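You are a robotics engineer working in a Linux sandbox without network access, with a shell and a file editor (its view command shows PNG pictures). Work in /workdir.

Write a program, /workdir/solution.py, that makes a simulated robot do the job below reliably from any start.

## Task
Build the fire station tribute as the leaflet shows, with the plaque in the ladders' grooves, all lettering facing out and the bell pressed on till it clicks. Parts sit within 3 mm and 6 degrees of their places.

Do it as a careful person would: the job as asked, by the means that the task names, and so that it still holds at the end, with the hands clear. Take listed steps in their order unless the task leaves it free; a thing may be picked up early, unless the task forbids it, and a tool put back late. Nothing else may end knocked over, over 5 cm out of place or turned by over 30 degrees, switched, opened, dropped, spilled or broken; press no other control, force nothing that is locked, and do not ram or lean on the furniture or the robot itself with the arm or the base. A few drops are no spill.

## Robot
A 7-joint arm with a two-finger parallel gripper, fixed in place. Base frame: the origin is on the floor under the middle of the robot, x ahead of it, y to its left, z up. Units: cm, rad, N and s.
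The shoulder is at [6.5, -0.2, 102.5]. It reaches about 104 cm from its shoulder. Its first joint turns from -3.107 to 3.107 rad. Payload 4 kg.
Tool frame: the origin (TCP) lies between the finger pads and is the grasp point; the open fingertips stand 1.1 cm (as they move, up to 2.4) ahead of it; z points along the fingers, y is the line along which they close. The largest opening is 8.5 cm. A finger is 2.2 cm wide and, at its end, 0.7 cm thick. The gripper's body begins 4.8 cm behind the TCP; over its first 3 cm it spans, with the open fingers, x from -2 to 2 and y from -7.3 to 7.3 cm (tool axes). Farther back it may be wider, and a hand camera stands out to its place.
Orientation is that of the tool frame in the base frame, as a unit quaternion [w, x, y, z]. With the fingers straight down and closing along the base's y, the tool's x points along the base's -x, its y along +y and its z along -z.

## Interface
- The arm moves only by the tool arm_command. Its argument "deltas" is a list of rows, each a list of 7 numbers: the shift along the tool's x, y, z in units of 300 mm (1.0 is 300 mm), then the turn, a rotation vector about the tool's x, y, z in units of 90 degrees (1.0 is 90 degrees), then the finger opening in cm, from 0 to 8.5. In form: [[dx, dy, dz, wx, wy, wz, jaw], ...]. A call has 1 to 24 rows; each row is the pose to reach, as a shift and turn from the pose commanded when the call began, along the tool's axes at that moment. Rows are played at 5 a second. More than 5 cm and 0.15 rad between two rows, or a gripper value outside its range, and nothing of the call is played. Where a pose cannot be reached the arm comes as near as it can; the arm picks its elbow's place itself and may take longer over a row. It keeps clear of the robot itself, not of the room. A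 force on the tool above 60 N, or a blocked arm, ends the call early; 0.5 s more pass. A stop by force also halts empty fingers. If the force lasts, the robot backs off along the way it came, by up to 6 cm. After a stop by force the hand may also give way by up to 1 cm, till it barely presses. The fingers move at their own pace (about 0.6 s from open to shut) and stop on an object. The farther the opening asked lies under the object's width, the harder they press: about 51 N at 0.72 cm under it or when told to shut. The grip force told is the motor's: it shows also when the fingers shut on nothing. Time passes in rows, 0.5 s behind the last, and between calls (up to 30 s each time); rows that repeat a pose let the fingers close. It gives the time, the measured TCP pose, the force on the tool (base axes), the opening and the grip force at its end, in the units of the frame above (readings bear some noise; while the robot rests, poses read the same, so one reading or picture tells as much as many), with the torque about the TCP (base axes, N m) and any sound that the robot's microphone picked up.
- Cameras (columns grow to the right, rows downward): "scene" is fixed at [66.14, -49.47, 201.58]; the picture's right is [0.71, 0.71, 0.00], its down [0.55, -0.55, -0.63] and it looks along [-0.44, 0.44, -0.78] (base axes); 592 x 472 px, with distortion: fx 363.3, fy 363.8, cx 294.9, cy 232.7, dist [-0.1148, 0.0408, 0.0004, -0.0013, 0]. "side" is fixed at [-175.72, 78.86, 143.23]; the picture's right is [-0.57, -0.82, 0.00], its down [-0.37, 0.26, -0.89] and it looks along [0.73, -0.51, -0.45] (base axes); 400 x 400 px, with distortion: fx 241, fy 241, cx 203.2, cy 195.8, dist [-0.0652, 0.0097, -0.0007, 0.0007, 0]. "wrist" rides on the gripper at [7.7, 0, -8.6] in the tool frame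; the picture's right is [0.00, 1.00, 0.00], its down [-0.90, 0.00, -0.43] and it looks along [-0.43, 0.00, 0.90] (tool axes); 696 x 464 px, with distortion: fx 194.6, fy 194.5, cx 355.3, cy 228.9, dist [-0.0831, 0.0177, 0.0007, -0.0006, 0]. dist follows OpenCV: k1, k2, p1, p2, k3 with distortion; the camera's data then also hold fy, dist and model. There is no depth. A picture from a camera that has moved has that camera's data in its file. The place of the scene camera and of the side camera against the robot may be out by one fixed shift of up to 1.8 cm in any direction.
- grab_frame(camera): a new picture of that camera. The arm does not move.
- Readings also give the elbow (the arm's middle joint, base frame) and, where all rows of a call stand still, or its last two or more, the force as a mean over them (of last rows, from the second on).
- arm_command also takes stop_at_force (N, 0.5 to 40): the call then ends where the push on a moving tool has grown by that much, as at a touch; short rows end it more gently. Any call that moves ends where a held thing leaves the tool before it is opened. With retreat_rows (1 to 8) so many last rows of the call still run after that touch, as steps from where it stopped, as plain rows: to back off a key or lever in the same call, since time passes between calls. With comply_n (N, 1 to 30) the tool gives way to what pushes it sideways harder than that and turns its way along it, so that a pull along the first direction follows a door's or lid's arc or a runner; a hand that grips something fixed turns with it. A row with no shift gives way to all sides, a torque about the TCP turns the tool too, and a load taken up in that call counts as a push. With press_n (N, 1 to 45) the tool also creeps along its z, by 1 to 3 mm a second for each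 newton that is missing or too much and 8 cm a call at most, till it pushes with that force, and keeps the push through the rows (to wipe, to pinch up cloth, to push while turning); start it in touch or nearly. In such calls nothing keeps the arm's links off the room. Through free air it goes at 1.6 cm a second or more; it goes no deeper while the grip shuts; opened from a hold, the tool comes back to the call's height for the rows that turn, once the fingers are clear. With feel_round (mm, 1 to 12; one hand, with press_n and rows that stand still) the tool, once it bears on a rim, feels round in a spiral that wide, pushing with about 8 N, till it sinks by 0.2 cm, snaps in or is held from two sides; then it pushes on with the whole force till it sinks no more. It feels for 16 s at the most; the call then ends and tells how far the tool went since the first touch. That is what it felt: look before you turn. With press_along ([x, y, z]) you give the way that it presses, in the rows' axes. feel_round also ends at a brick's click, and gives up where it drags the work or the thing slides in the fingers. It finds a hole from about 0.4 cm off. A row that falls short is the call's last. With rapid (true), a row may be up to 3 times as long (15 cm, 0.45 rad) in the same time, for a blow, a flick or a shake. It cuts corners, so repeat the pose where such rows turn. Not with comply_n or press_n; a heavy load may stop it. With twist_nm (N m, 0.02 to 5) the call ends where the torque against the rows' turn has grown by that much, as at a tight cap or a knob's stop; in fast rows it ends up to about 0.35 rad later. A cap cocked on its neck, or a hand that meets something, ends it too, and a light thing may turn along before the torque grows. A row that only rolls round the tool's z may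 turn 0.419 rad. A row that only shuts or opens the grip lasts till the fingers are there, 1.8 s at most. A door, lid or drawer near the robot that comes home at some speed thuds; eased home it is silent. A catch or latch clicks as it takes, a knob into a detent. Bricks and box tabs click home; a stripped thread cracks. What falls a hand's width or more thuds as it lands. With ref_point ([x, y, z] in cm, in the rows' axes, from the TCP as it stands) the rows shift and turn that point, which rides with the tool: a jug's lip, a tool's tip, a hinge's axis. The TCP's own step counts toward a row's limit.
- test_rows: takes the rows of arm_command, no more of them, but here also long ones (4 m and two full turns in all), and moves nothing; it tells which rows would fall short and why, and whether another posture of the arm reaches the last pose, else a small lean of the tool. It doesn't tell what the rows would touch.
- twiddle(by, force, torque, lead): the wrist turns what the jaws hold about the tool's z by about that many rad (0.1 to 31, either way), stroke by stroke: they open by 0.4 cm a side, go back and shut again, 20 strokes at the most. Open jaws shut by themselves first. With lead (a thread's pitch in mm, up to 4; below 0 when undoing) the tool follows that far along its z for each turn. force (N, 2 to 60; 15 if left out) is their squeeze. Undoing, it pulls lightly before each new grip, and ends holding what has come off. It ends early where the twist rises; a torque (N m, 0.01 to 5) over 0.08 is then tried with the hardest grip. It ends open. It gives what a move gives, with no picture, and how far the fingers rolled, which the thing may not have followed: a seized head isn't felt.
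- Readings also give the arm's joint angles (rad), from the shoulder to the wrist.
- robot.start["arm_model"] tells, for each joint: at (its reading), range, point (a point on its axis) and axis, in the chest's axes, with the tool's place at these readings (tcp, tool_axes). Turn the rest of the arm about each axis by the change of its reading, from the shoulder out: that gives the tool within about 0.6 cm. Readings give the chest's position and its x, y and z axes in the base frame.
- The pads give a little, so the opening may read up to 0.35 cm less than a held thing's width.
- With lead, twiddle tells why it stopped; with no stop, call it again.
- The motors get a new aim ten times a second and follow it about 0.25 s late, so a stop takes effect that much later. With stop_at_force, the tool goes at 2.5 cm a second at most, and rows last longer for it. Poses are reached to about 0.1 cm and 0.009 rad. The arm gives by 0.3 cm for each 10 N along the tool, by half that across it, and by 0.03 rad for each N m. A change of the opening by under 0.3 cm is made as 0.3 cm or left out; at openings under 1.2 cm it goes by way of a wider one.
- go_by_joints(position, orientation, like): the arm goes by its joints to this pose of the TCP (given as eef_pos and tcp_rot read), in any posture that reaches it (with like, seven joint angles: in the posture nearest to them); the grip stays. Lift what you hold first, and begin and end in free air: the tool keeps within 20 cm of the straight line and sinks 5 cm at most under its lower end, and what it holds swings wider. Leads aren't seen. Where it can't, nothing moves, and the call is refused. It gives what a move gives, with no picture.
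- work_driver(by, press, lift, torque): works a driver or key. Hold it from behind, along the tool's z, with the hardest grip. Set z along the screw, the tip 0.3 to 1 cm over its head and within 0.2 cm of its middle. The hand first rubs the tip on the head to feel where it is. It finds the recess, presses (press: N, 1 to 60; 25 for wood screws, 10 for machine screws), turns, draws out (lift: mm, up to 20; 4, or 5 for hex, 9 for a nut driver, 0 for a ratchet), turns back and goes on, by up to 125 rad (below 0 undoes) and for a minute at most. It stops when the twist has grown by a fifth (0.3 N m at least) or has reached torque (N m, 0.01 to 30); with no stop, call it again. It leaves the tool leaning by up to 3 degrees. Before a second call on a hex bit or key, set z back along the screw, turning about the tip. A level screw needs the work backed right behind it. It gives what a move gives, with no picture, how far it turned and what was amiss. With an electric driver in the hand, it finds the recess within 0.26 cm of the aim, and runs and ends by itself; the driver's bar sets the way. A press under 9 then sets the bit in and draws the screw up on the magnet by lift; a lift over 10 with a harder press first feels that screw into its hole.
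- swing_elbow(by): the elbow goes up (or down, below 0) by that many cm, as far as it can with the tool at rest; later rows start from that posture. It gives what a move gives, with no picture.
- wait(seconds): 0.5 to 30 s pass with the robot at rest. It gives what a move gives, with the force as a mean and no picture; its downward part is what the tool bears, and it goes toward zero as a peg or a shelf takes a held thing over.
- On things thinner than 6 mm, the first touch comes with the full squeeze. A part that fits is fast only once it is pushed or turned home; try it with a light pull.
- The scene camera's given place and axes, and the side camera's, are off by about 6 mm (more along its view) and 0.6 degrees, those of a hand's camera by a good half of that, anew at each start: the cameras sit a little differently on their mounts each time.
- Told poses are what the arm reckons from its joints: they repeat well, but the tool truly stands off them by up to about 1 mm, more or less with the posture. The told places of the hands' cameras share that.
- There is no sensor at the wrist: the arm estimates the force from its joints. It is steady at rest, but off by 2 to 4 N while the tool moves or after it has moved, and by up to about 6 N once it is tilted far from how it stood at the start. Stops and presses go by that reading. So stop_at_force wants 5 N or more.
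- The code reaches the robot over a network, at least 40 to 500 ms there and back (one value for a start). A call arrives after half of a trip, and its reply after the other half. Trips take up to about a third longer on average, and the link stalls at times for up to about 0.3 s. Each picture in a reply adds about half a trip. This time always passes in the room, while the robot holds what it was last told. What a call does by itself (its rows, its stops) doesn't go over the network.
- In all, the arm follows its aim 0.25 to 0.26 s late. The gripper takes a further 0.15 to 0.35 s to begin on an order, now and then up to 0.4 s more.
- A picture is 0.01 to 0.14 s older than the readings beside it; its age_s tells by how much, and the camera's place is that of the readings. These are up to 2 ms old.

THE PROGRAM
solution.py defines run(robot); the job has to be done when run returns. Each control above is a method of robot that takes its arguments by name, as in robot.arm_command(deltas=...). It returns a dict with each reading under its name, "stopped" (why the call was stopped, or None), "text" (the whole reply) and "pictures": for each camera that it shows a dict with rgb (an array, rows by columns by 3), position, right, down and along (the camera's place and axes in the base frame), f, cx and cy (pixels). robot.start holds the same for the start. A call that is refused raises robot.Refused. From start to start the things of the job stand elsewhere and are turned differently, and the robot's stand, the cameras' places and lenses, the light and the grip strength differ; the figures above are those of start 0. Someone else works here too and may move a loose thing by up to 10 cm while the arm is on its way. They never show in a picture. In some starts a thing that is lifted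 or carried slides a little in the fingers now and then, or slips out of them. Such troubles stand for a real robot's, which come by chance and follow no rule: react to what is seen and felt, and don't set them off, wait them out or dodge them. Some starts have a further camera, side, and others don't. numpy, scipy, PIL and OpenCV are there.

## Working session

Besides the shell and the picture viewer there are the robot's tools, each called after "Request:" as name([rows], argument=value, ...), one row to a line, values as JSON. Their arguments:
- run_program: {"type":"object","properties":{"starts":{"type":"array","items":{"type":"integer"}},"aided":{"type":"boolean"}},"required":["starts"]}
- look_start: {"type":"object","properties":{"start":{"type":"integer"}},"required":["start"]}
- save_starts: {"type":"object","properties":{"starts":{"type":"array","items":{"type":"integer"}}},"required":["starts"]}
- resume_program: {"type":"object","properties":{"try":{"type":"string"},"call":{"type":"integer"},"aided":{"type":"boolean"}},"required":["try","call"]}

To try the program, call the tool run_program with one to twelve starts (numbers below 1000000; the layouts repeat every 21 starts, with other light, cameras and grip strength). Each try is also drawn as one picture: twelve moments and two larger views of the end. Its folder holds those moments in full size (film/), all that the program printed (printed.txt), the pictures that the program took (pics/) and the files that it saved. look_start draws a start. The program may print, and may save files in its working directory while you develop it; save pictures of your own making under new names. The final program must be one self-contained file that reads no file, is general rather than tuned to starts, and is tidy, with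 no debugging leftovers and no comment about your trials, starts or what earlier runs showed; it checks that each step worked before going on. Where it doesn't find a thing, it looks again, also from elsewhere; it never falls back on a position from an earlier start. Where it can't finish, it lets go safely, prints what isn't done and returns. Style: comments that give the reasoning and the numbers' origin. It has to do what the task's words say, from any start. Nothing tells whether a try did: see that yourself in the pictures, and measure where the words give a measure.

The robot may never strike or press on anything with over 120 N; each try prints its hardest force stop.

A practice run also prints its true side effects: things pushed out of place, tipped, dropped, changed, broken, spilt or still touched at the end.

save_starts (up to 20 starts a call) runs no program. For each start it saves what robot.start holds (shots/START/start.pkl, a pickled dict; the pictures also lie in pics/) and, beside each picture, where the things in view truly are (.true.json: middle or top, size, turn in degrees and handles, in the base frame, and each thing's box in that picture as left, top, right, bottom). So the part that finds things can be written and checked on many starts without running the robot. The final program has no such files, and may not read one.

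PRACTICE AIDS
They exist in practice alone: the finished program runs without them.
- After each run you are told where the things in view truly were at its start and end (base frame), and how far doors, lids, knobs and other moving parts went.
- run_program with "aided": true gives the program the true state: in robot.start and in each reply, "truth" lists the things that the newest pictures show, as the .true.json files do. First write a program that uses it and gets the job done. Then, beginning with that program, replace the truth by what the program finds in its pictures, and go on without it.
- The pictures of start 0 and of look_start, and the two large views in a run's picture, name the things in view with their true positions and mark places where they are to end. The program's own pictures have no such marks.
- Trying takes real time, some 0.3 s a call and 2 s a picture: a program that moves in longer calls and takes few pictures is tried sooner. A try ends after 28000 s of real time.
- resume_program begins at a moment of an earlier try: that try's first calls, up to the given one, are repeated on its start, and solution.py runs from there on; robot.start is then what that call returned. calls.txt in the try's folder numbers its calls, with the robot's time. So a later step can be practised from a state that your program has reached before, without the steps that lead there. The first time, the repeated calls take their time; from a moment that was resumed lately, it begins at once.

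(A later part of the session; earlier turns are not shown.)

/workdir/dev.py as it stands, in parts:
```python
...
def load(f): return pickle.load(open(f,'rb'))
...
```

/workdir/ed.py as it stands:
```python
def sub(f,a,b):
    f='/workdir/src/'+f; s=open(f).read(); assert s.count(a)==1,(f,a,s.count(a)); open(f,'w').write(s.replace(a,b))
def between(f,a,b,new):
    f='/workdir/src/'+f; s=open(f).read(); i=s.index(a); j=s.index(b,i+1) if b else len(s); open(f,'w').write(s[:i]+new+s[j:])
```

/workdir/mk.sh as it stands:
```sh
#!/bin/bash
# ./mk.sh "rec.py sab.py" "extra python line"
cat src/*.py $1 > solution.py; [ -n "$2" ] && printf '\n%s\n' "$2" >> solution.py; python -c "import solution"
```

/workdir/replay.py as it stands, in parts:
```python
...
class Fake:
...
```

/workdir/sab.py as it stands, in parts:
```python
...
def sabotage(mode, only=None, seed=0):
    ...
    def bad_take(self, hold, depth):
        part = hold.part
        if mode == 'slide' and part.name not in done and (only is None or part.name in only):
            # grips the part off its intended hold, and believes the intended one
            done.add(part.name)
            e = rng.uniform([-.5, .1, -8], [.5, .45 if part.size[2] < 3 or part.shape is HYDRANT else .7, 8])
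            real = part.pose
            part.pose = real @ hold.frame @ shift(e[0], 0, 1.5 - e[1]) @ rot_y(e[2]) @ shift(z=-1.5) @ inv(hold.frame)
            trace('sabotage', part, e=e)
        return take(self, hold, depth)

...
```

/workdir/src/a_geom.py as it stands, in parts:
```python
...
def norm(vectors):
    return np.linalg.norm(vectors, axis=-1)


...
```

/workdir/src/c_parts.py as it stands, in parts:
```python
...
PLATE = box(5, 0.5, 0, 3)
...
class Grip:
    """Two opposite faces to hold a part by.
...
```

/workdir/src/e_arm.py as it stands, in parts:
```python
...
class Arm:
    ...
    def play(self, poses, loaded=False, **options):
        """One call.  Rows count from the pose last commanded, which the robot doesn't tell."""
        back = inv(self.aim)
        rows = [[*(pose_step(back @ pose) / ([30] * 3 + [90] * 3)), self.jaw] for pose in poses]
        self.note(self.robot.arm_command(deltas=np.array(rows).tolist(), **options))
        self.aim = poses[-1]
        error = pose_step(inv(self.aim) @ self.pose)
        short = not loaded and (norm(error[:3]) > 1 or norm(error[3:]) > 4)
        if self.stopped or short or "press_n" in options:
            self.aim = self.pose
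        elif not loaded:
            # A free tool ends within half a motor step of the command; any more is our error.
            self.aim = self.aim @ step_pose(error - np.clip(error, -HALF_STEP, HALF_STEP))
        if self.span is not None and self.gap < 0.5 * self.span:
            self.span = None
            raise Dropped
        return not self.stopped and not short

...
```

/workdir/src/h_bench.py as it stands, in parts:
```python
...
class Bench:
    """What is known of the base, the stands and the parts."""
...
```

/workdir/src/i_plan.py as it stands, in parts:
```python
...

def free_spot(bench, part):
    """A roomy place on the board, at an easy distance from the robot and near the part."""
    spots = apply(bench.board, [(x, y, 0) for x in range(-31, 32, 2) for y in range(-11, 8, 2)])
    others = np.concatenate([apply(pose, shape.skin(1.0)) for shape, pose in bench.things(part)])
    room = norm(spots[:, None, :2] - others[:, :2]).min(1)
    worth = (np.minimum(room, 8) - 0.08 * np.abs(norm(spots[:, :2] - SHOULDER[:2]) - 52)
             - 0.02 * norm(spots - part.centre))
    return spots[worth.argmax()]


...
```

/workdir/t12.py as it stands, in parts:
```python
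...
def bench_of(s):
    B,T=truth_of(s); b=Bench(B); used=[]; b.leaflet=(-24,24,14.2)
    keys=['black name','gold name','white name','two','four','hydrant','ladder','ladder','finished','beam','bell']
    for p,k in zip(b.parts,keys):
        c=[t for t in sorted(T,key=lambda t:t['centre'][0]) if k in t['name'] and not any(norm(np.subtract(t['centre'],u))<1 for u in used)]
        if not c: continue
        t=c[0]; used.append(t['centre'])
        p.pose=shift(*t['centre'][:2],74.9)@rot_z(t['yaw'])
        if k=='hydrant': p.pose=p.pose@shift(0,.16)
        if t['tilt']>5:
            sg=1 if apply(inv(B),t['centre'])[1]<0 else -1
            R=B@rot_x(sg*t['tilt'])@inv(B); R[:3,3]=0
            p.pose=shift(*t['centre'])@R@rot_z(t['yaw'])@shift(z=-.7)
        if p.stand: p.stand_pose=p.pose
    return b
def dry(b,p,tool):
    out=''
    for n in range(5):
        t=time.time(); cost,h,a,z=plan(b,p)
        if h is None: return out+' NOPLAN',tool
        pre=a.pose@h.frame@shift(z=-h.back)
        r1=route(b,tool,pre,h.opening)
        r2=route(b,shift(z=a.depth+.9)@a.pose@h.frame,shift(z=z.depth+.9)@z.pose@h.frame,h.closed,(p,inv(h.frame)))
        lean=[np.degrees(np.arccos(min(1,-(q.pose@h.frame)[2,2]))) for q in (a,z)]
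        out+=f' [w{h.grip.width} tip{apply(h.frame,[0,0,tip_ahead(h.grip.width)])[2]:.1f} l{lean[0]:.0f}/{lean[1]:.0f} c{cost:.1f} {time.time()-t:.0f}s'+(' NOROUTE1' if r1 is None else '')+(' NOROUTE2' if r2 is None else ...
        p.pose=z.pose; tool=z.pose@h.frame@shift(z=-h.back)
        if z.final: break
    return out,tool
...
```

```bash
cd /workdir && for s in 0 4; do cut -c1-190 runs/017_start$s/log.txt | grep -v '^ *File\|^    ' | head -24; done; python - <<'E'
import pickle
for s in (0,4):
  c=pickle.load(open(f'/workdir/runs/017_start{s}/calls.pkl','rb'))
  for i,(n,k,o) in enumerate(c):
    if 44<i<70 and n=='arm_command':
      print(i,o['eef_pos'],o['finger_gap'],o['finger_force'],o['force'],[ (t['centre'],t['tilt']) for t in (o['truth']['things'] if isinstance(o['truth'],dict) else o['truth']) if 'black name' in t['name']])
E
```

```text
  18              start    met=0.6
  42 black name p examine  met=0.66
  42 black name p letters  front=1.56 back=9.62
  42 black name p seen     err[ 0.06 -0.01 -0.08] yaw-0 tilt0 off=[-12.1  -11.39  -0.5    0.01  -0.    59.89]
  47 black name p before   err[ 0.07  0.03 -0.08] yaw-0 tilt0 met=0.61 w=0.5 lean=0.23
  48 black name p sabotage e=[ 0.14  0.26 -7.34]
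  50 black name p grip     gap=0.48 width=0.5
  54 black name p hover    err[ 0.03 -0.2   0.18] yaw-1 tilt8 met=0.3 d=[ 0.   -0.04  0.24]
  54              anchor   met=[0.66] d=[-0.01  0.    0.01 -0.06]
  60 black name p lower    height=0.67 stopped=True off=[-0.05  0.05  0.67  0.03 -0.09  0.03]
  63 black name p lower    height=0.67 stopped=True off=[ 0.02  0.01  0.67  0.03 -0.09  0.03]
  67 black name p lower    height=0.63 stopped=True off=[ 0.03  0.02  0.64 -0.01  0.23  0.03]
  68 black name p dropped  
  68 black name p lost     lost=['black name plate']
  69              event    heard=None stopped=stopped in row 3: the held thing left the tool; the commanded pose is  guard=None
  87              anchor   met=[0.68 0.71] d=[-0.01  0.04  0.02  0.02 -0.02 -0.01 -0.01  0.01]
  92 black name p examine  met=0.47
  92 black name p letters  front=4.0 back=6.67
  92 black name p upright  upright=0.13 inverted=0.34
  92 black name p seen     err[-7.15 13.63 -0.91] yaw-126 tilt14 off=[-12.51 -10.04   2.25 -79.25 141.35 -53.56]
Traceback (most recent call last):
<run_path>.Stuck: found no way to take the black name plate

  18              start    met=0.61
  42 black name p examine  met=0.68
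  42 black name p letters  front=2.75 back=10.79
  42 black name p seen     err[-0.01 -0.02 -0.03] yaw-0 tilt0 off=[-12.11 -11.42  -0.5    0.01  -0.01  59.99]
  47 black name p before   err[-0.01  0.02 -0.03] yaw-0 tilt0 met=0.71 w=0.5 lean=0.22
  48 black name p sabotage e=[ 0.14  0.26 -7.34]
  50              event    heard=None stopped=stopped in row 3: the held thing left the tool; the commanded pose is  guard=None
  50 black name p grip     gap=0.0 width=0.5
  50 black name p missed   stopped=stopped in row 3: the held thing left the tool; the commanded pose is now the measured one
  57 black name p examine  met=0.41
  57 black name p letters  front=12.49 back=3.31
  57 black name p upright  upright=0.84 inverted=0.54
  57 black name p seen     err[-0.   -0.2  -0.03] yaw-0 tilt14 off=[-12.17 -11.22  -0.5    0.    -0.01  59.99]
  62 black name p before   err[-0.09 -0.28 -0.03] yaw0 tilt14 met=0.61 w=0.5 lean=0.26
  65 black name p grip     gap=0.48 width=0.5
  67              event    heard=None stopped=stopped in row 10: the held thing left the tool; the commanded pose is guard=None
  67 black name p dropped  
  67 black name p lost     lost=['black name plate']
  86              anchor   met=[0.69 0.68] d=[-0.    0.   -0.   -0.01 -0.05  0.01 -0.    0.01]
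  91 black name p examine  met=0.47
  91 black name p letters  front=4.0 back=2.38
  91 black name p seen     err[-0.1   0.17 -0.14] yaw-179 tilt120 off=[ -3.83  -4.07  -0.23  58.44 -36.79 -59.97]
Traceback (most recent call last):
<run_path>.Stuck: found no way to take the black name plate
45 [33.85, 62.75, 81.17] 1.43 0.1 [0.1, 0.1, 0.8] [([33.8, 62.8, 76.4], 0)]
47 [33.8, 62.81, 81.17] 1.43 0.1 [0.9, -0.6, 0.0] [([33.8, 62.8, 76.4], 0)]
48 [33.61, 63.07, 80.19] 1.43 0.0 [0.1, 0.6, 0.0] [([33.8, 62.8, 76.4], 0)]
49 [33.61, 63.07, 80.2] 0.48 47.5 [0.2, 0.6, 0.1] [([33.8, 62.8, 76.4], 2)]
50 [33.63, 63.03, 81.71] 0.48 47.7 [1.9, 0.5, -2.5] [([33.8, 62.8, 77.9], 2)]
51 [41.64, 48.12, 86.3] 0.48 46.9 [0.4, 2.4, -0.6] [([41.7, 48.3, 82.5], 8)]
52 [41.65, 48.11, 82.13] 0.48 47.3 [-0.5, 0.5, -0.2] [([41.7, 48.3, 78.3], 8)]
54 [41.71, 48.15, 81.46] 0.48 48.0 [0.2, 0.8, 0.1] [([41.7, 48.3, 77.7], 8)]
55 [41.7, 48.23, 81.48] 0.48 47.0 [0.8, -0.2, -1.1] [([41.7, 48.4, 77.7], 8)]
56 [41.7, 48.21, 81.43] 0.48 47.7 [0.9, 0.2, 0.0] [([41.7, 48.4, 77.6], 8)]
57 [41.73, 48.22, 81.49] 0.48 47.9 [0.8, 1.0, -0.6] [([41.8, 48.4, 77.7], 7)]
58 [41.65, 48.19, 81.45] 0.48 47.9 [1.7, 0.6, 0.0] [([41.7, 48.4, 77.7], 7)]
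59 [41.72, 48.22, 81.14] 0.48 47.2 [0.3, 0.7, 0.0] [([41.7, 48.4, 77.3], 7)]
60 [41.69, 48.23, 81.64] 0.48 47.3 [1.3, 0.3, -2.5] [([41.7, 48.4, 77.8], 7)]
61 [41.75, 48.13, 81.43] 0.48 47.1 [0.5, 1.1, -1.9] [([41.8, 48.3, 77.6], 7)]
62 [41.76, 48.13, 81.14] 0.48 47.2 [0.6, 0.1, -0.7] [([41.8, 48.3, 77.3], 8)]
63 [41.76, 48.13, 81.63] 0.48 47.4 [0.7, 0.2, -3.3] [([41.8, 48.3, 77.8], 8)]
64 [41.57, 48.18, 81.42] 0.48 47.8 [3.8, -0.2, -1.1] [([41.6, 48.3, 77.6], 7)]
65 [41.57, 48.16, 81.44] 0.48 47.8 [0.6, 0.6, -0.7] [([41.7, 48.3, 77.6], 8)]
66 [41.57, 48.14, 81.11] 0.48 47.4 [0.3, 0.2, 1.0] [([41.7, 48.3, 77.3], 8)]
67 [41.27, 49.08, 81.35] 0.0 40.8 [3.5, 2.7, 7.2] [([41.5, 48.8, 77.3], 14)]
68 [40.99, 48.8, 86.43] 0.0 40.4 [1.5, 0.1, -2.7] [([41.6, 48.8, 77.3], 14)]
69 [32.95, 29.67, 89.83] 8.53 0.1 [1.6, 2.2, -0.6] [([41.6, 48.8, 77.3], 14)]
45 [37.41, 52.24, 81.2] 1.45 0.1 [0.2, -0.7, 0.4] [([37.3, 52.2, 76.4], 0)]
47 [37.36, 52.31, 81.29] 1.45 0.2 [1.1, -0.2, 0.6] [([37.3, 52.2, 76.4], 0)]
48 [37.11, 52.53, 80.27] 1.45 0.1 [-0.3, -0.5, 0.9] [([37.3, 52.2, 76.4], 0)]
49 [37.09, 52.56, 80.37] 0.0 35.3 [0.5, 0.3, 3.3] [([37.5, 52.3, 76.4], 13)]
50 [37.08, 52.55, 80.36] 1.41 0.0 [-0.1, 0.2, -0.9] [([37.5, 52.4, 76.4], 14)]
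51 [36.98, 52.65, 81.63] 1.41 0.0 [-0.7, 0.2, -0.3] [([37.5, 52.4, 76.4], 14)]
52 [36.98, 52.66, 83.8] 1.41 0.1 [0.8, 0.7, -0.4] [([37.5, 52.4, 76.4], 14)]
53 [38.04, 55.36, 85.92] 8.53 0.1 [0.8, -0.2, 0.7] [([37.5, 52.4, 76.4], 14)]
55 [28.85, 45.16, 85.86] 8.53 0.1 [0.4, 0.8, 0.0] [([37.5, 52.4, 76.4], 14)]
57 [28.85, 45.16, 85.87] 8.53 0.1 [0.4, 0.7, -0.1] [([37.5, 52.4, 76.4], 14)]
58 [33.59, 48.97, 84.63] 1.45 0.1 [0.1, 0.1, -0.1] [([37.5, 52.4, 76.4], 14)]
59 [37.64, 52.15, 83.61] 1.45 0.2 [0.6, -0.1, -0.3] [([37.5, 52.4, 76.4], 14)]
60 [37.62, 52.19, 81.21] 1.45 0.1 [0.0, -1.2, 0.6] [([37.5, 52.4, 76.4], 14)]
62 [37.44, 52.11, 81.23] 1.45 0.1 [-0.5, -0.5, -0.3] [([37.5, 52.4, 76.4], 14)]
63 [37.52, 52.09, 80.01] 1.45 0.5 [0.6, -0.4, 2.9] [([37.5, 52.3, 76.4], 11)]
64 [37.52, 52.08, 79.99] 0.48 45.9 [0.4, -0.1, 1.1] [([37.3, 52.2, 76.4], 1)]
65 [37.48, 52.09, 81.54] 0.48 46.1 [0.4, -0.1, -1.2] [([37.3, 52.2, 78.0], 0)]
66 [43.26, 41.04, 86.31] 0.0 34.8 [-0.3, 0.6, 0.5] [([42.1, 43.5, 75.9], 120)]
67 [43.23, 41.07, 89.92] 0.0 34.6 [0.5, 0.3, -0.2] [([42.1, 43.5, 75.9], 120)]
68 [35.43, 20.17, 89.96] 8.53 0.0 [0.4, 0.8, 0.2] [([42.1, 43.5, 75.9], 120)]
```

```bash
cd /workdir && python - <<'E'
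from ed import *
between('c_parts.py','                   [Grip(0, 0.5, (-2.5','                   rests=flat, stand=PLATE','''                   [Grip(90, 5, (-0.25, 0.25, 0, 3), [(0, 2.3), (-0.65, 2.3), (0.65, 2.3)]),
                    Grip(0, 0.5, (-2.5, 2.5, 0, 3), [(0, 2.6)], 1.5)],
''')
E
cat >> replay.py <<'E'
def restore(run,n=None,tag=None):
    M=load(glob.glob(f'runs/{run}*/marks.pkl')[0]); m=[m for m in M if (n is None or m['n']<=n) and (tag is None or m['tag']==tag)][-1]
    b=Bench(m['base']); b.board=m['board']; b.leaflet=m['leaflet']
    for p,s in zip(b.parts,m['parts']): p.pose,p.stand_pose,p.face,p.fallen=s
    return b,m
class Run(Run):
    def __init__(s,run,n=None,tag=None):
        s.f=Fake(run); s.calls=s.f.calls; s.pics=[i for i,c in enumerate(s.calls) if c[0]=='grab_frame']
        s.bench,s.m=restore(run,n,tag); s.off=s.m['offset']; s.part=next((p for p in s.bench.parts if p.name==s.m['part']),None)
E
sed -i 's/b.leaflet=(-24,24,14.2)/b.leaflet=(-24,24,18.2)/; s/route(b,tool,pre,h.opening)/route(b,tool,pre,hand_points(h.opening))/; s/h.closed,(p,inv/hand_points(h.closed),(p,inv/' t12.py; python t12.py 0; python t12.py 8; python -c "import mujoco" ; sed -i 's/\.45 if part.size\[2\] < 3 or part.shape is HYDRANT else \.7/.25 if part.size[2] < 3 or part.shape is HYDRANT else .7/' sab.py; ./mk.sh "rec.py sab.py" "sabotage('slide')"
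```

```text
== 0
  black name p [w5 tip2.1 l15/15 c1.3 1s]
  gold name pl [w5 tip1.6 l0/0 c-0.2 0s]
  white name p [w5 tip1.6 l0/0 c-0.1 0s]
  digit 2 [w3.4 tip0.6 l0/0 c-0.2 0s]
  digit 4 [w3.4 tip0.6 l0/0 c-0.1 0s]
  hydrant [w2.44 tip3.5 l8/8 c0.3 1s]
  left ladder [w1 tip7.6 l0/0 c-0.7 0s]
  right ladder [w1 tip7.6 l8/8 c-0.1 0s]
  plaque [w0.4 tip5.2 l0/0 c-0.7 1s]
  beam [w1.8 tip0.3 l0/0 c-0.3 1s]
  bell [w1.86 tip0.9 l0/0 c-0.2 1s]
== 8
  black name p [w5 tip1.6 l0/0 c-0.1 0s]
  gold name pl [w5 tip1.6 l0/0 c-0.2 0s]
  white name p [w5 tip1.6 l0/0 c-0.1 0s]
  digit 2 [w3.4 tip0.8 l0/0 c0.0 0s]
  digit 4 [w3.4 tip0.6 l0/0 c-0.2 0s]
  hydrant [w2.44 tip3.5 l0/0 c-0.3 1s]
  left ladder [w2.2 tip7.6 l15/15 c1.2 0s]
  right ladder [w2.2 tip7.8 l30/30 c3.4 2s] [w1 tip7.6 l0/0 c-0.6 0s]
  plaque [w0.4 tip2.6 l0/0 c-0.3 1s]
  beam [w1.8 tip0.3 l0/0 c-0.4 1s]
  bell [w1.86 tip0.9 l8/8 c0.3 2s]
```

Request:
run_program(starts=[0,4], aided=true)

```text
start 0: the program ran to its end; ended at 105 s after 50 calls; force stops 0; side effects: none; picture: runs/018_start0/film.png
truly, at the start (base frame, cm): black name plate middle [33.8, 62.8, 76.4], turned -45.0 degrees; gold name plate middle [23.9, 52.9, 76.4], turned -45.0 degrees; white name plate middle [28.8, 57.8, 76.4], turned -45.0 degrees; gold number two block middle [15.5, 53.2, 75.6], turned -93.0 degrees; gold number four block middle [62.8, 21.1, 75.6], turned 107.0 degrees; grooved model ladder middle [64.9, 37.3, 79.7], turned -45.0 degrees; grooved model ladder middle [70.2, 32.0, 79.7], turned -45.0 degrees; finished plaque middle [61.4, 28.2, 78.6], turned -45.0 degrees; red top beam middle [52.3, 16.1, 75.9], turned -50.0 degrees; yellow model hydrant middle [34.3, 67.1, 77.6], turned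 33.0 degrees; gold model bell middle [35.3, 38.7, 76.3], turned 127.0 degrees; blue project board middle [46.2, 43.4, 75.1], turned -45.0 degrees; large red hexagon base middle [49.0, 46.2, 76.4], turned -45.0 degrees
truly, at the end (base frame, cm): black name plate middle [33.8, 62.7, 76.4], turned -45.0 degrees; gold name plate middle [23.9, 52.9, 76.4], turned -45.0 degrees; white name plate middle [28.8, 57.8, 76.4], turned -45.0 degrees; gold number two block middle [15.5, 53.2, 75.6], turned -93.0 degrees; gold number four block middle [62.8, 21.1, 75.6], turned 107.0 degrees; grooved model ladder middle [64.9, 37.3, 79.7], turned -45.0 degrees; grooved model ladder middle [70.2, 32.0, 79.7], turned -45.0 degrees; finished plaque middle [61.4, 28.2, 78.6], turned -45.0 degrees; red top beam middle [52.3, 16.1, 75.9], turned -50.0 degrees; yellow model hydrant middle [34.3, 67.1, 77.6], turned 33.0 degrees; gold model bell middle [35.3, 38.7, 76.3], turned 127.0 degrees; large red hexagon base middle [49.0, 46.2, 76.4], turned -45.0 degrees; blue project board middle [46.2, 43.4, 75.1], turned -45.0 degrees; leaflet middle [63.3, 69.3, 87.3], turned -49.0 degrees; small red hexagon middle [16.5, 91.4, 74.8], turned -45.0 degrees; black packet middle [23.2, 97.4, 74.9], turned -42.0 degrees
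TypeError("'NoneType' object is not subscriptable")
cpu 21 {'lost': 0, 'dropped': 0, 'gauge': 0, 'feel': 0, 'missed': 0, 'noroute': 0, 'hover': 0, 'lower': 0}

start 4: the program ran to its end; ended at 158 s after 63 calls; force stops 0; side effects: trib engine is still touched; picture: runs/018_start4/film.png
truly, at the start (base frame, cm): black name plate middle [37.3, 52.2, 76.4], turned -45.0 degrees; gold name plate middle [27.4, 42.3, 76.4], turned -45.0 degrees; white name plate middle [32.4, 47.2, 76.4], turned -45.0 degrees; gold number two block middle [29.2, 34.6, 75.6], turned 177.0 degrees; gold number four block middle [40.3, 46.0, 75.6], turned 90.0 degrees; grooved model ladder middle [68.4, 26.7, 79.7], turned -45.0 degrees; grooved model ladder middle [73.7, 21.4, 79.7], turned -45.0 degrees; finished plaque middle [64.9, 17.5, 78.6], turned -45.0 degrees; red top beam middle [57.6, 11.5, 75.9], turned -75.0 degrees; yellow model hydrant middle [40.9, 54.0, 77.6], turned -91.0 degrees; gold model bell middle [34.6, 25.5, 76.3], turned 171.0 degrees; blue project board middle [49.7, 32.7, 75.1], turned -45.0 degrees; large red hexagon base middle [52.5, 35.6, 76.4], turned -45.0 degrees
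truly, at the end (base frame, cm): black name plate middle [45.2, 37.6, 77.9], turned -105.0 degrees; gold name plate middle [27.4, 42.3, 76.4], turned -45.0 degrees; white name plate middle [32.4, 47.2, 76.4], turned -45.0 degrees; gold number two block middle [29.2, 34.6, 75.6], turned 177.0 degrees; gold number four block middle [40.3, 46.0, 75.6], turned 90.0 degrees; grooved model ladder middle [68.4, 26.7, 79.7], turned -45.0 degrees; grooved model ladder middle [73.7, 21.4, 79.7], turned -45.0 degrees; finished plaque middle [64.9, 17.5, 78.6], turned -45.0 degrees; red top beam middle [57.6, 11.5, 75.9], turned -75.0 degrees; yellow model hydrant middle [40.9, 54.0, 77.6], turned -91.0 degrees; gold model bell middle [34.6, 25.5, 76.3], turned 171.0 degrees; large red hexagon base middle [52.5, 35.6, 76.4], turned -45.0 degrees; blue project board middle [49.7, 32.7, 75.1], turned -45.0 degrees; leaflet middle [77.3, 47.6, 87.3], turned -42.0 degrees; silver upper ladder middle [53.5, 42.2, 41.6], turned -45.0 degrees; white lower ladder middle [57.3, 46.0, 41.4], turned -45.0 degrees
truly, parts that move: brown kit box left front ear turns from 90 (shut) to 0 (open) degrees: -0 at the start, -0 to -0 on the way, -0 at the end
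TypeError("'NoneType' object is not subscriptable")
cpu 21 {'lost': 0, 'dropped': 0, 'gauge': 0, 'feel': 0, 'missed': 0, 'noroute': 0, 'hover': 1, 'lower': 1}
```

```bash
cd /workdir; for s in 0 4; do cut -c1-170 runs/018_start$s/log.txt | tail -22; done
```

```text
    real_run(Recorder(robot))
    ~~~~~~~~^^^^^^^^^^^^^^^^^
  File "solution.py", line 1864, in run
    worker.build(part)
    ~~~~~~~~~~~~^^^^^^
  File "solution.py", line 1845, in build
    self.place(hold, end)
    ~~~~~~~~~~^^^^^^^^^^^
  File "solution.py", line 1824, in place
    pose = self.set_down(hold, station.pose)
  File "solution.py", line 1771, in set_down
    spot = free_spot(bench, part)
  File "solution.py", line 1404, in free_spot
    - 0.02 * norm(spots - part.centre))
                          ^^^^^^^^^^^
  File "solution.py", line 472, in centre
    return apply(self.pose, self.middle)
  File "solution.py", line 45, in apply
    return np.asarray(points, float) @ pose[:3, :3].T + pose[:3, 3]
                                       ~~~~^^^^^^^^
TypeError: 'NoneType' object is not subscriptable

    real_run(Recorder(robot))
    ~~~~~~~~^^^^^^^^^^^^^^^^^
  File "solution.py", line 1864, in run
    worker.build(part)
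    ~~~~~~~~~~~~^^^^^^
  File "solution.py", line 1845, in build
    self.place(hold, end)
    ~~~~~~~~~~^^^^^^^^^^^
  File "solution.py", line 1824, in place
    pose = self.set_down(hold, station.pose)
  File "solution.py", line 1771, in set_down
    spot = free_spot(bench, part)
  File "solution.py", line 1404, in free_spot
    - 0.02 * norm(spots - part.centre))
                          ^^^^^^^^^^^
  File "solution.py", line 472, in centre
    return apply(self.pose, self.middle)
  File "solution.py", line 45, in apply
    return np.asarray(points, float) @ pose[:3, :3].T + pose[:3, 3]
                                       ~~~~^^^^^^^^
TypeError: 'NoneType' object is not subscriptable
```

```bash
cd /workdir && for s in 0 4; do grep -v '^ *File\|^    [a-z~^ -]' runs/018_start$s/log.txt | cut -c1-190; done; python - <<'E'
import pickle
for s in (0,):
  c=pickle.load(open(f'/workdir/runs/018_start{s}/calls.pkl','rb'))
  for i,(n,k,o) in enumerate(c):
    if 42<i<70 and n=='arm_command':
      print(i,o['eef_pos'],o['finger_gap'],o['finger_force'],o['force'],o['stopped'],[ (t['centre'],t['tilt']) for t in (o['truth']['things'] if isinstance(o['truth'],dict) else o['truth']) if 'black name' in t['name']])
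E
```

```text
  18              start    met=0.6
  42 black name p examine  met=0.63
  42 black name p letters  front=1.49 back=9.57
  42 black name p seen     err[ 0.07  0.   -0.08] yaw-0 tilt0 off=[-12.11 -11.39  -0.5    0.01  -0.    59.9 ]
  46 black name p before   err[ 0.1   0.04 -0.08] yaw-0 tilt0 met=0.65 w=5 lean=14.93
  47 black name p sabotage e=[ 0.14  0.26 -7.34]
  49 black name p grip     gap=5.0 width=5
  51              event    heard=None stopped=stopped in row 4: the held thing left the tool; the commanded pose is  guard=None
Traceback (most recent call last):
TypeError: 'NoneType' object is not subscriptable

  18              start    met=0.62
  42 black name p examine  met=0.71
  42 black name p letters  front=2.81 back=10.81
  42 black name p seen     err[-0.   -0.02 -0.02] yaw-0 tilt0 off=[-12.12 -11.4   -0.5    0.    -0.01  59.67]
  46 black name p before   err[ 0.02  0.01 -0.02] yaw0 tilt0 met=0.53 w=5 lean=0.21
  47 black name p sabotage e=[ 0.14  0.26 -7.34]
  49 black name p grip     gap=5.0 width=5
  53 black name p hover    err[0.   0.01 0.12] yaw0 tilt8 met=0.27 d=[-0.01  0.3   0.05]
  53              anchor   met=[0.66] d=[-0.    0.01 -0.01 -0.04]
  63 black name p lower    height=0.85 stopped=True off=[ 0.   -0.01  0.86  0.04 -0.07  0.08]
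Traceback (most recent call last):
TypeError: 'NoneType' object is not subscriptable

43 [32.76, 61.67, 83.22] 5.92 0.0 [0.4, -0.3, -0.8] None [([33.8, 62.8, 76.4], 0)]
44 [32.74, 61.7, 80.36] 5.88 0.1 [0.6, 2.2, 0.3] None [([33.8, 62.8, 76.4], 0)]
46 [32.81, 61.77, 80.38] 5.88 0.1 [0.8, 1.9, 0.3] None [([33.8, 62.8, 76.4], 0)]
47 [33.18, 62.23, 79.27] 5.88 0.1 [1.1, 0.8, 0.5] None [([33.8, 62.8, 76.4], 0)]
48 [33.25, 62.15, 79.31] 5.0 50.5 [0.6, 1.4, 0.3] None [([33.8, 62.7, 76.4], 0)]
49 [33.2, 62.15, 80.79] 5.0 50.5 [1.4, 1.1, -2.6] None [([33.8, 62.7, 77.9], 0)]
50 [33.19, 62.18, 85.44] 3.57 2.6 [1.9, 0.8, -0.9] stopped in row 4: the held thing left the tool; the commanded pose is now the measured one [([33.8, 62.7, 76.4], 1)]
```

```bash
cd /workdir && python - <<'E'
from ed import *
sub('e_arm.py','''        if self.span is not None and self.gap < 0.5 * self.span:
''','''        if self.span is not None and (self.gap < max(0.5 * self.span, self.span - 0.7)
                                      or "left the tool" in str(self.stopped)):
''')
sub('i_plan.py','''def free_spot(bench, part):
    """A roomy place on the board, at an easy distance from the robot and near the part."""''','''def free_spot(bench, part, near):
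    """A roomy place for the part on the board, at an easy distance from the robot."""''')
sub('i_plan.py','norm(spots - part.centre))','norm(spots - near))')
sub('i_plan.py','free_spot(bench, part)\n','free_spot(bench, part, part.centre)\n')
sub('j_work.py','spot = free_spot(bench, part)','spot = free_spot(bench, part, self.arm.pose[:3, 3])')
E
sed -i 's/rng.uniform(\[-.5, .1, -8\], \[.5,/rng.uniform([-.3, .1, -6], [.3,/; s/8\])$/6])/' sab.py; ./mk.sh "rec.py sab.py" "sabotage('slide', seed=3)"
cat > lg.sh <<'E'
#!/bin/bash
# lg.sh run [from-regex] : compact log
grep -v '^ *File\|^    [a-z~^ -]' runs/$1*/log.txt | sed -n "/${2:-.}/,\$p" | grep -v -e ' grip ' -e letters -e upright -e anchor ${3:+-e "$3"} | sed 's/  */ /g; s/\[ /[/g' | cut -c1-${W:-130}
E
chmod +x lg.sh
```

```text
(no output)
```

Request:
run_program(starts=[0,4], aided=true)

```text
start 0: the program ran to its end; ended at 218 s after 112 calls; force stops 0; side effects: none; picture: runs/019_start0/film.png
truly, at the start (base frame, cm): black name plate middle [33.8, 62.8, 76.4], turned -45.0 degrees; gold name plate middle [23.9, 52.9, 76.4], turned -45.0 degrees; white name plate middle [28.8, 57.8, 76.4], turned -45.0 degrees; gold number two block middle [15.5, 53.2, 75.6], turned -93.0 degrees; gold number four block middle [62.8, 21.1, 75.6], turned 107.0 degrees; grooved model ladder middle [64.9, 37.3, 79.7], turned -45.0 degrees; grooved model ladder middle [70.2, 32.0, 79.7], turned -45.0 degrees; finished plaque middle [61.4, 28.2, 78.6], turned -45.0 degrees; red top beam middle [52.3, 16.1, 75.9], turned -50.0 degrees; yellow model hydrant middle [34.3, 67.1, 77.6], turned 33.0 degrees; gold model bell middle [35.3, 38.7, 76.3], turned 127.0 degrees; blue project board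 middle [46.2, 43.4, 75.1], turned -45.0 degrees; large red hexagon base middle [49.0, 46.2, 76.4], turned -45.0 degrees
truly, at the end (base frame, cm): black name plate middle [48.9, 29.6, 75.1], turned -105.0 degrees; gold name plate middle [23.9, 52.9, 76.4], turned -45.0 degrees; white name plate middle [28.8, 57.8, 76.4], turned -45.0 degrees; gold number two block middle [15.5, 53.2, 75.6], turned -93.0 degrees; gold number four block middle [62.8, 21.1, 75.6], turned 107.0 degrees; grooved model ladder middle [64.9, 37.3, 79.7], turned -45.0 degrees; grooved model ladder middle [70.2, 32.0, 79.7], turned -45.0 degrees; finished plaque middle [61.4, 28.2, 78.6], turned -45.0 degrees; red top beam middle [52.3, 16.1, 75.9], turned -50.0 degrees; yellow model hydrant middle [34.3, 67.1, 77.6], turned 33.0 degrees; gold model bell middle [35.3, 38.7, 76.3], turned 127.0 degrees; large red hexagon base middle [49.0, 46.2, 76.4], turned -45.0 degrees; blue project board middle [46.2, 43.4, 75.1], turned -45.0 degrees; leaflet middle [63.3, 69.3, 87.3], turned -49.0 degrees; small red hexagon middle [16.5, 91.4, 74.8], turned -45.0 degrees; black packet middle [23.2, 97.4, 74.9], turned -42.0 degrees
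Stuck('found no way to take the black name plate')
cpu 41 {'lost': 2, 'dropped': 0, 'gauge': 1, 'feel': 0, 'missed': 1, 'noroute': 0, 'hover': 1, 'lower': 2}

start 4: the program ran to its end; ended at 442 s after 186 calls; force stops 0; side effects: none; picture: runs/019_start4/film.png
truly, at the start (base frame, cm): black name plate middle [37.3, 52.2, 76.4], turned -45.0 degrees; gold name plate middle [27.4, 42.3, 76.4], turned -45.0 degrees; white name plate middle [32.4, 47.2, 76.4], turned -45.0 degrees; gold number two block middle [29.2, 34.6, 75.6], turned 177.0 degrees; gold number four block middle [40.3, 46.0, 75.6], turned 90.0 degrees; grooved model ladder middle [68.4, 26.7, 79.7], turned -45.0 degrees; grooved model ladder middle [73.7, 21.4, 79.7], turned -45.0 degrees; finished plaque middle [64.9, 17.5, 78.6], turned -45.0 degrees; red top beam middle [57.6, 11.5, 75.9], turned -75.0 degrees; yellow model hydrant middle [40.9, 54.0, 77.6], turned -91.0 degrees; gold model bell middle [34.6, 25.5, 76.3], turned 171.0 degrees; blue project board middle [49.7, 32.7, 75.1], turned -45.0 degrees; large red hexagon base middle [52.5, 35.6, 76.4], turned -45.0 degrees
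truly, at the end (base frame, cm): black name plate middle [35.5, 38.8, 75.1], turned -105.0 degrees; gold name plate middle [27.4, 42.3, 76.4], turned -45.0 degrees; white name plate middle [32.4, 47.2, 76.4], turned -45.0 degrees; gold number two block middle [29.2, 34.6, 75.6], turned 177.0 degrees; gold number four block middle [40.3, 46.0, 75.6], turned 90.0 degrees; grooved model ladder middle [68.4, 26.7, 79.7], turned -45.0 degrees; grooved model ladder middle [73.7, 21.4, 79.7], turned -45.0 degrees; finished plaque middle [64.9, 17.5, 78.6], turned -45.0 degrees; red top beam middle [57.6, 11.5, 75.9], turned -75.0 degrees; yellow model hydrant middle [40.9, 54.0, 77.6], turned -91.0 degrees; gold model bell middle [34.6, 25.5, 76.3], turned 171.0 degrees; large red hexagon base middle [52.5, 35.6, 76.4], turned -45.0 degrees; blue project board middle [49.7, 32.7, 75.1], turned -45.0 degrees; small red hexagon middle [20.0, 80.8, 74.8], turned -45.0 degrees; black packet middle [26.8, 86.8, 74.9], turned -42.0 degrees; white tub middle [35.5, 90.1, 75.1], turned -45.0 degrees
truly, parts that move: brown kit box left front ear turns from 90 (shut) to 0 (open) degrees: -0 at the start, -0 to -0 on the way, -0 at the end
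Stuck('found no way to take the black name plate')
cpu 51 {'lost': 3, 'dropped': 0, 'gauge': 1, 'feel': 0, 'missed': 4, 'noroute': 0, 'hover': 1, 'lower': 2}
```

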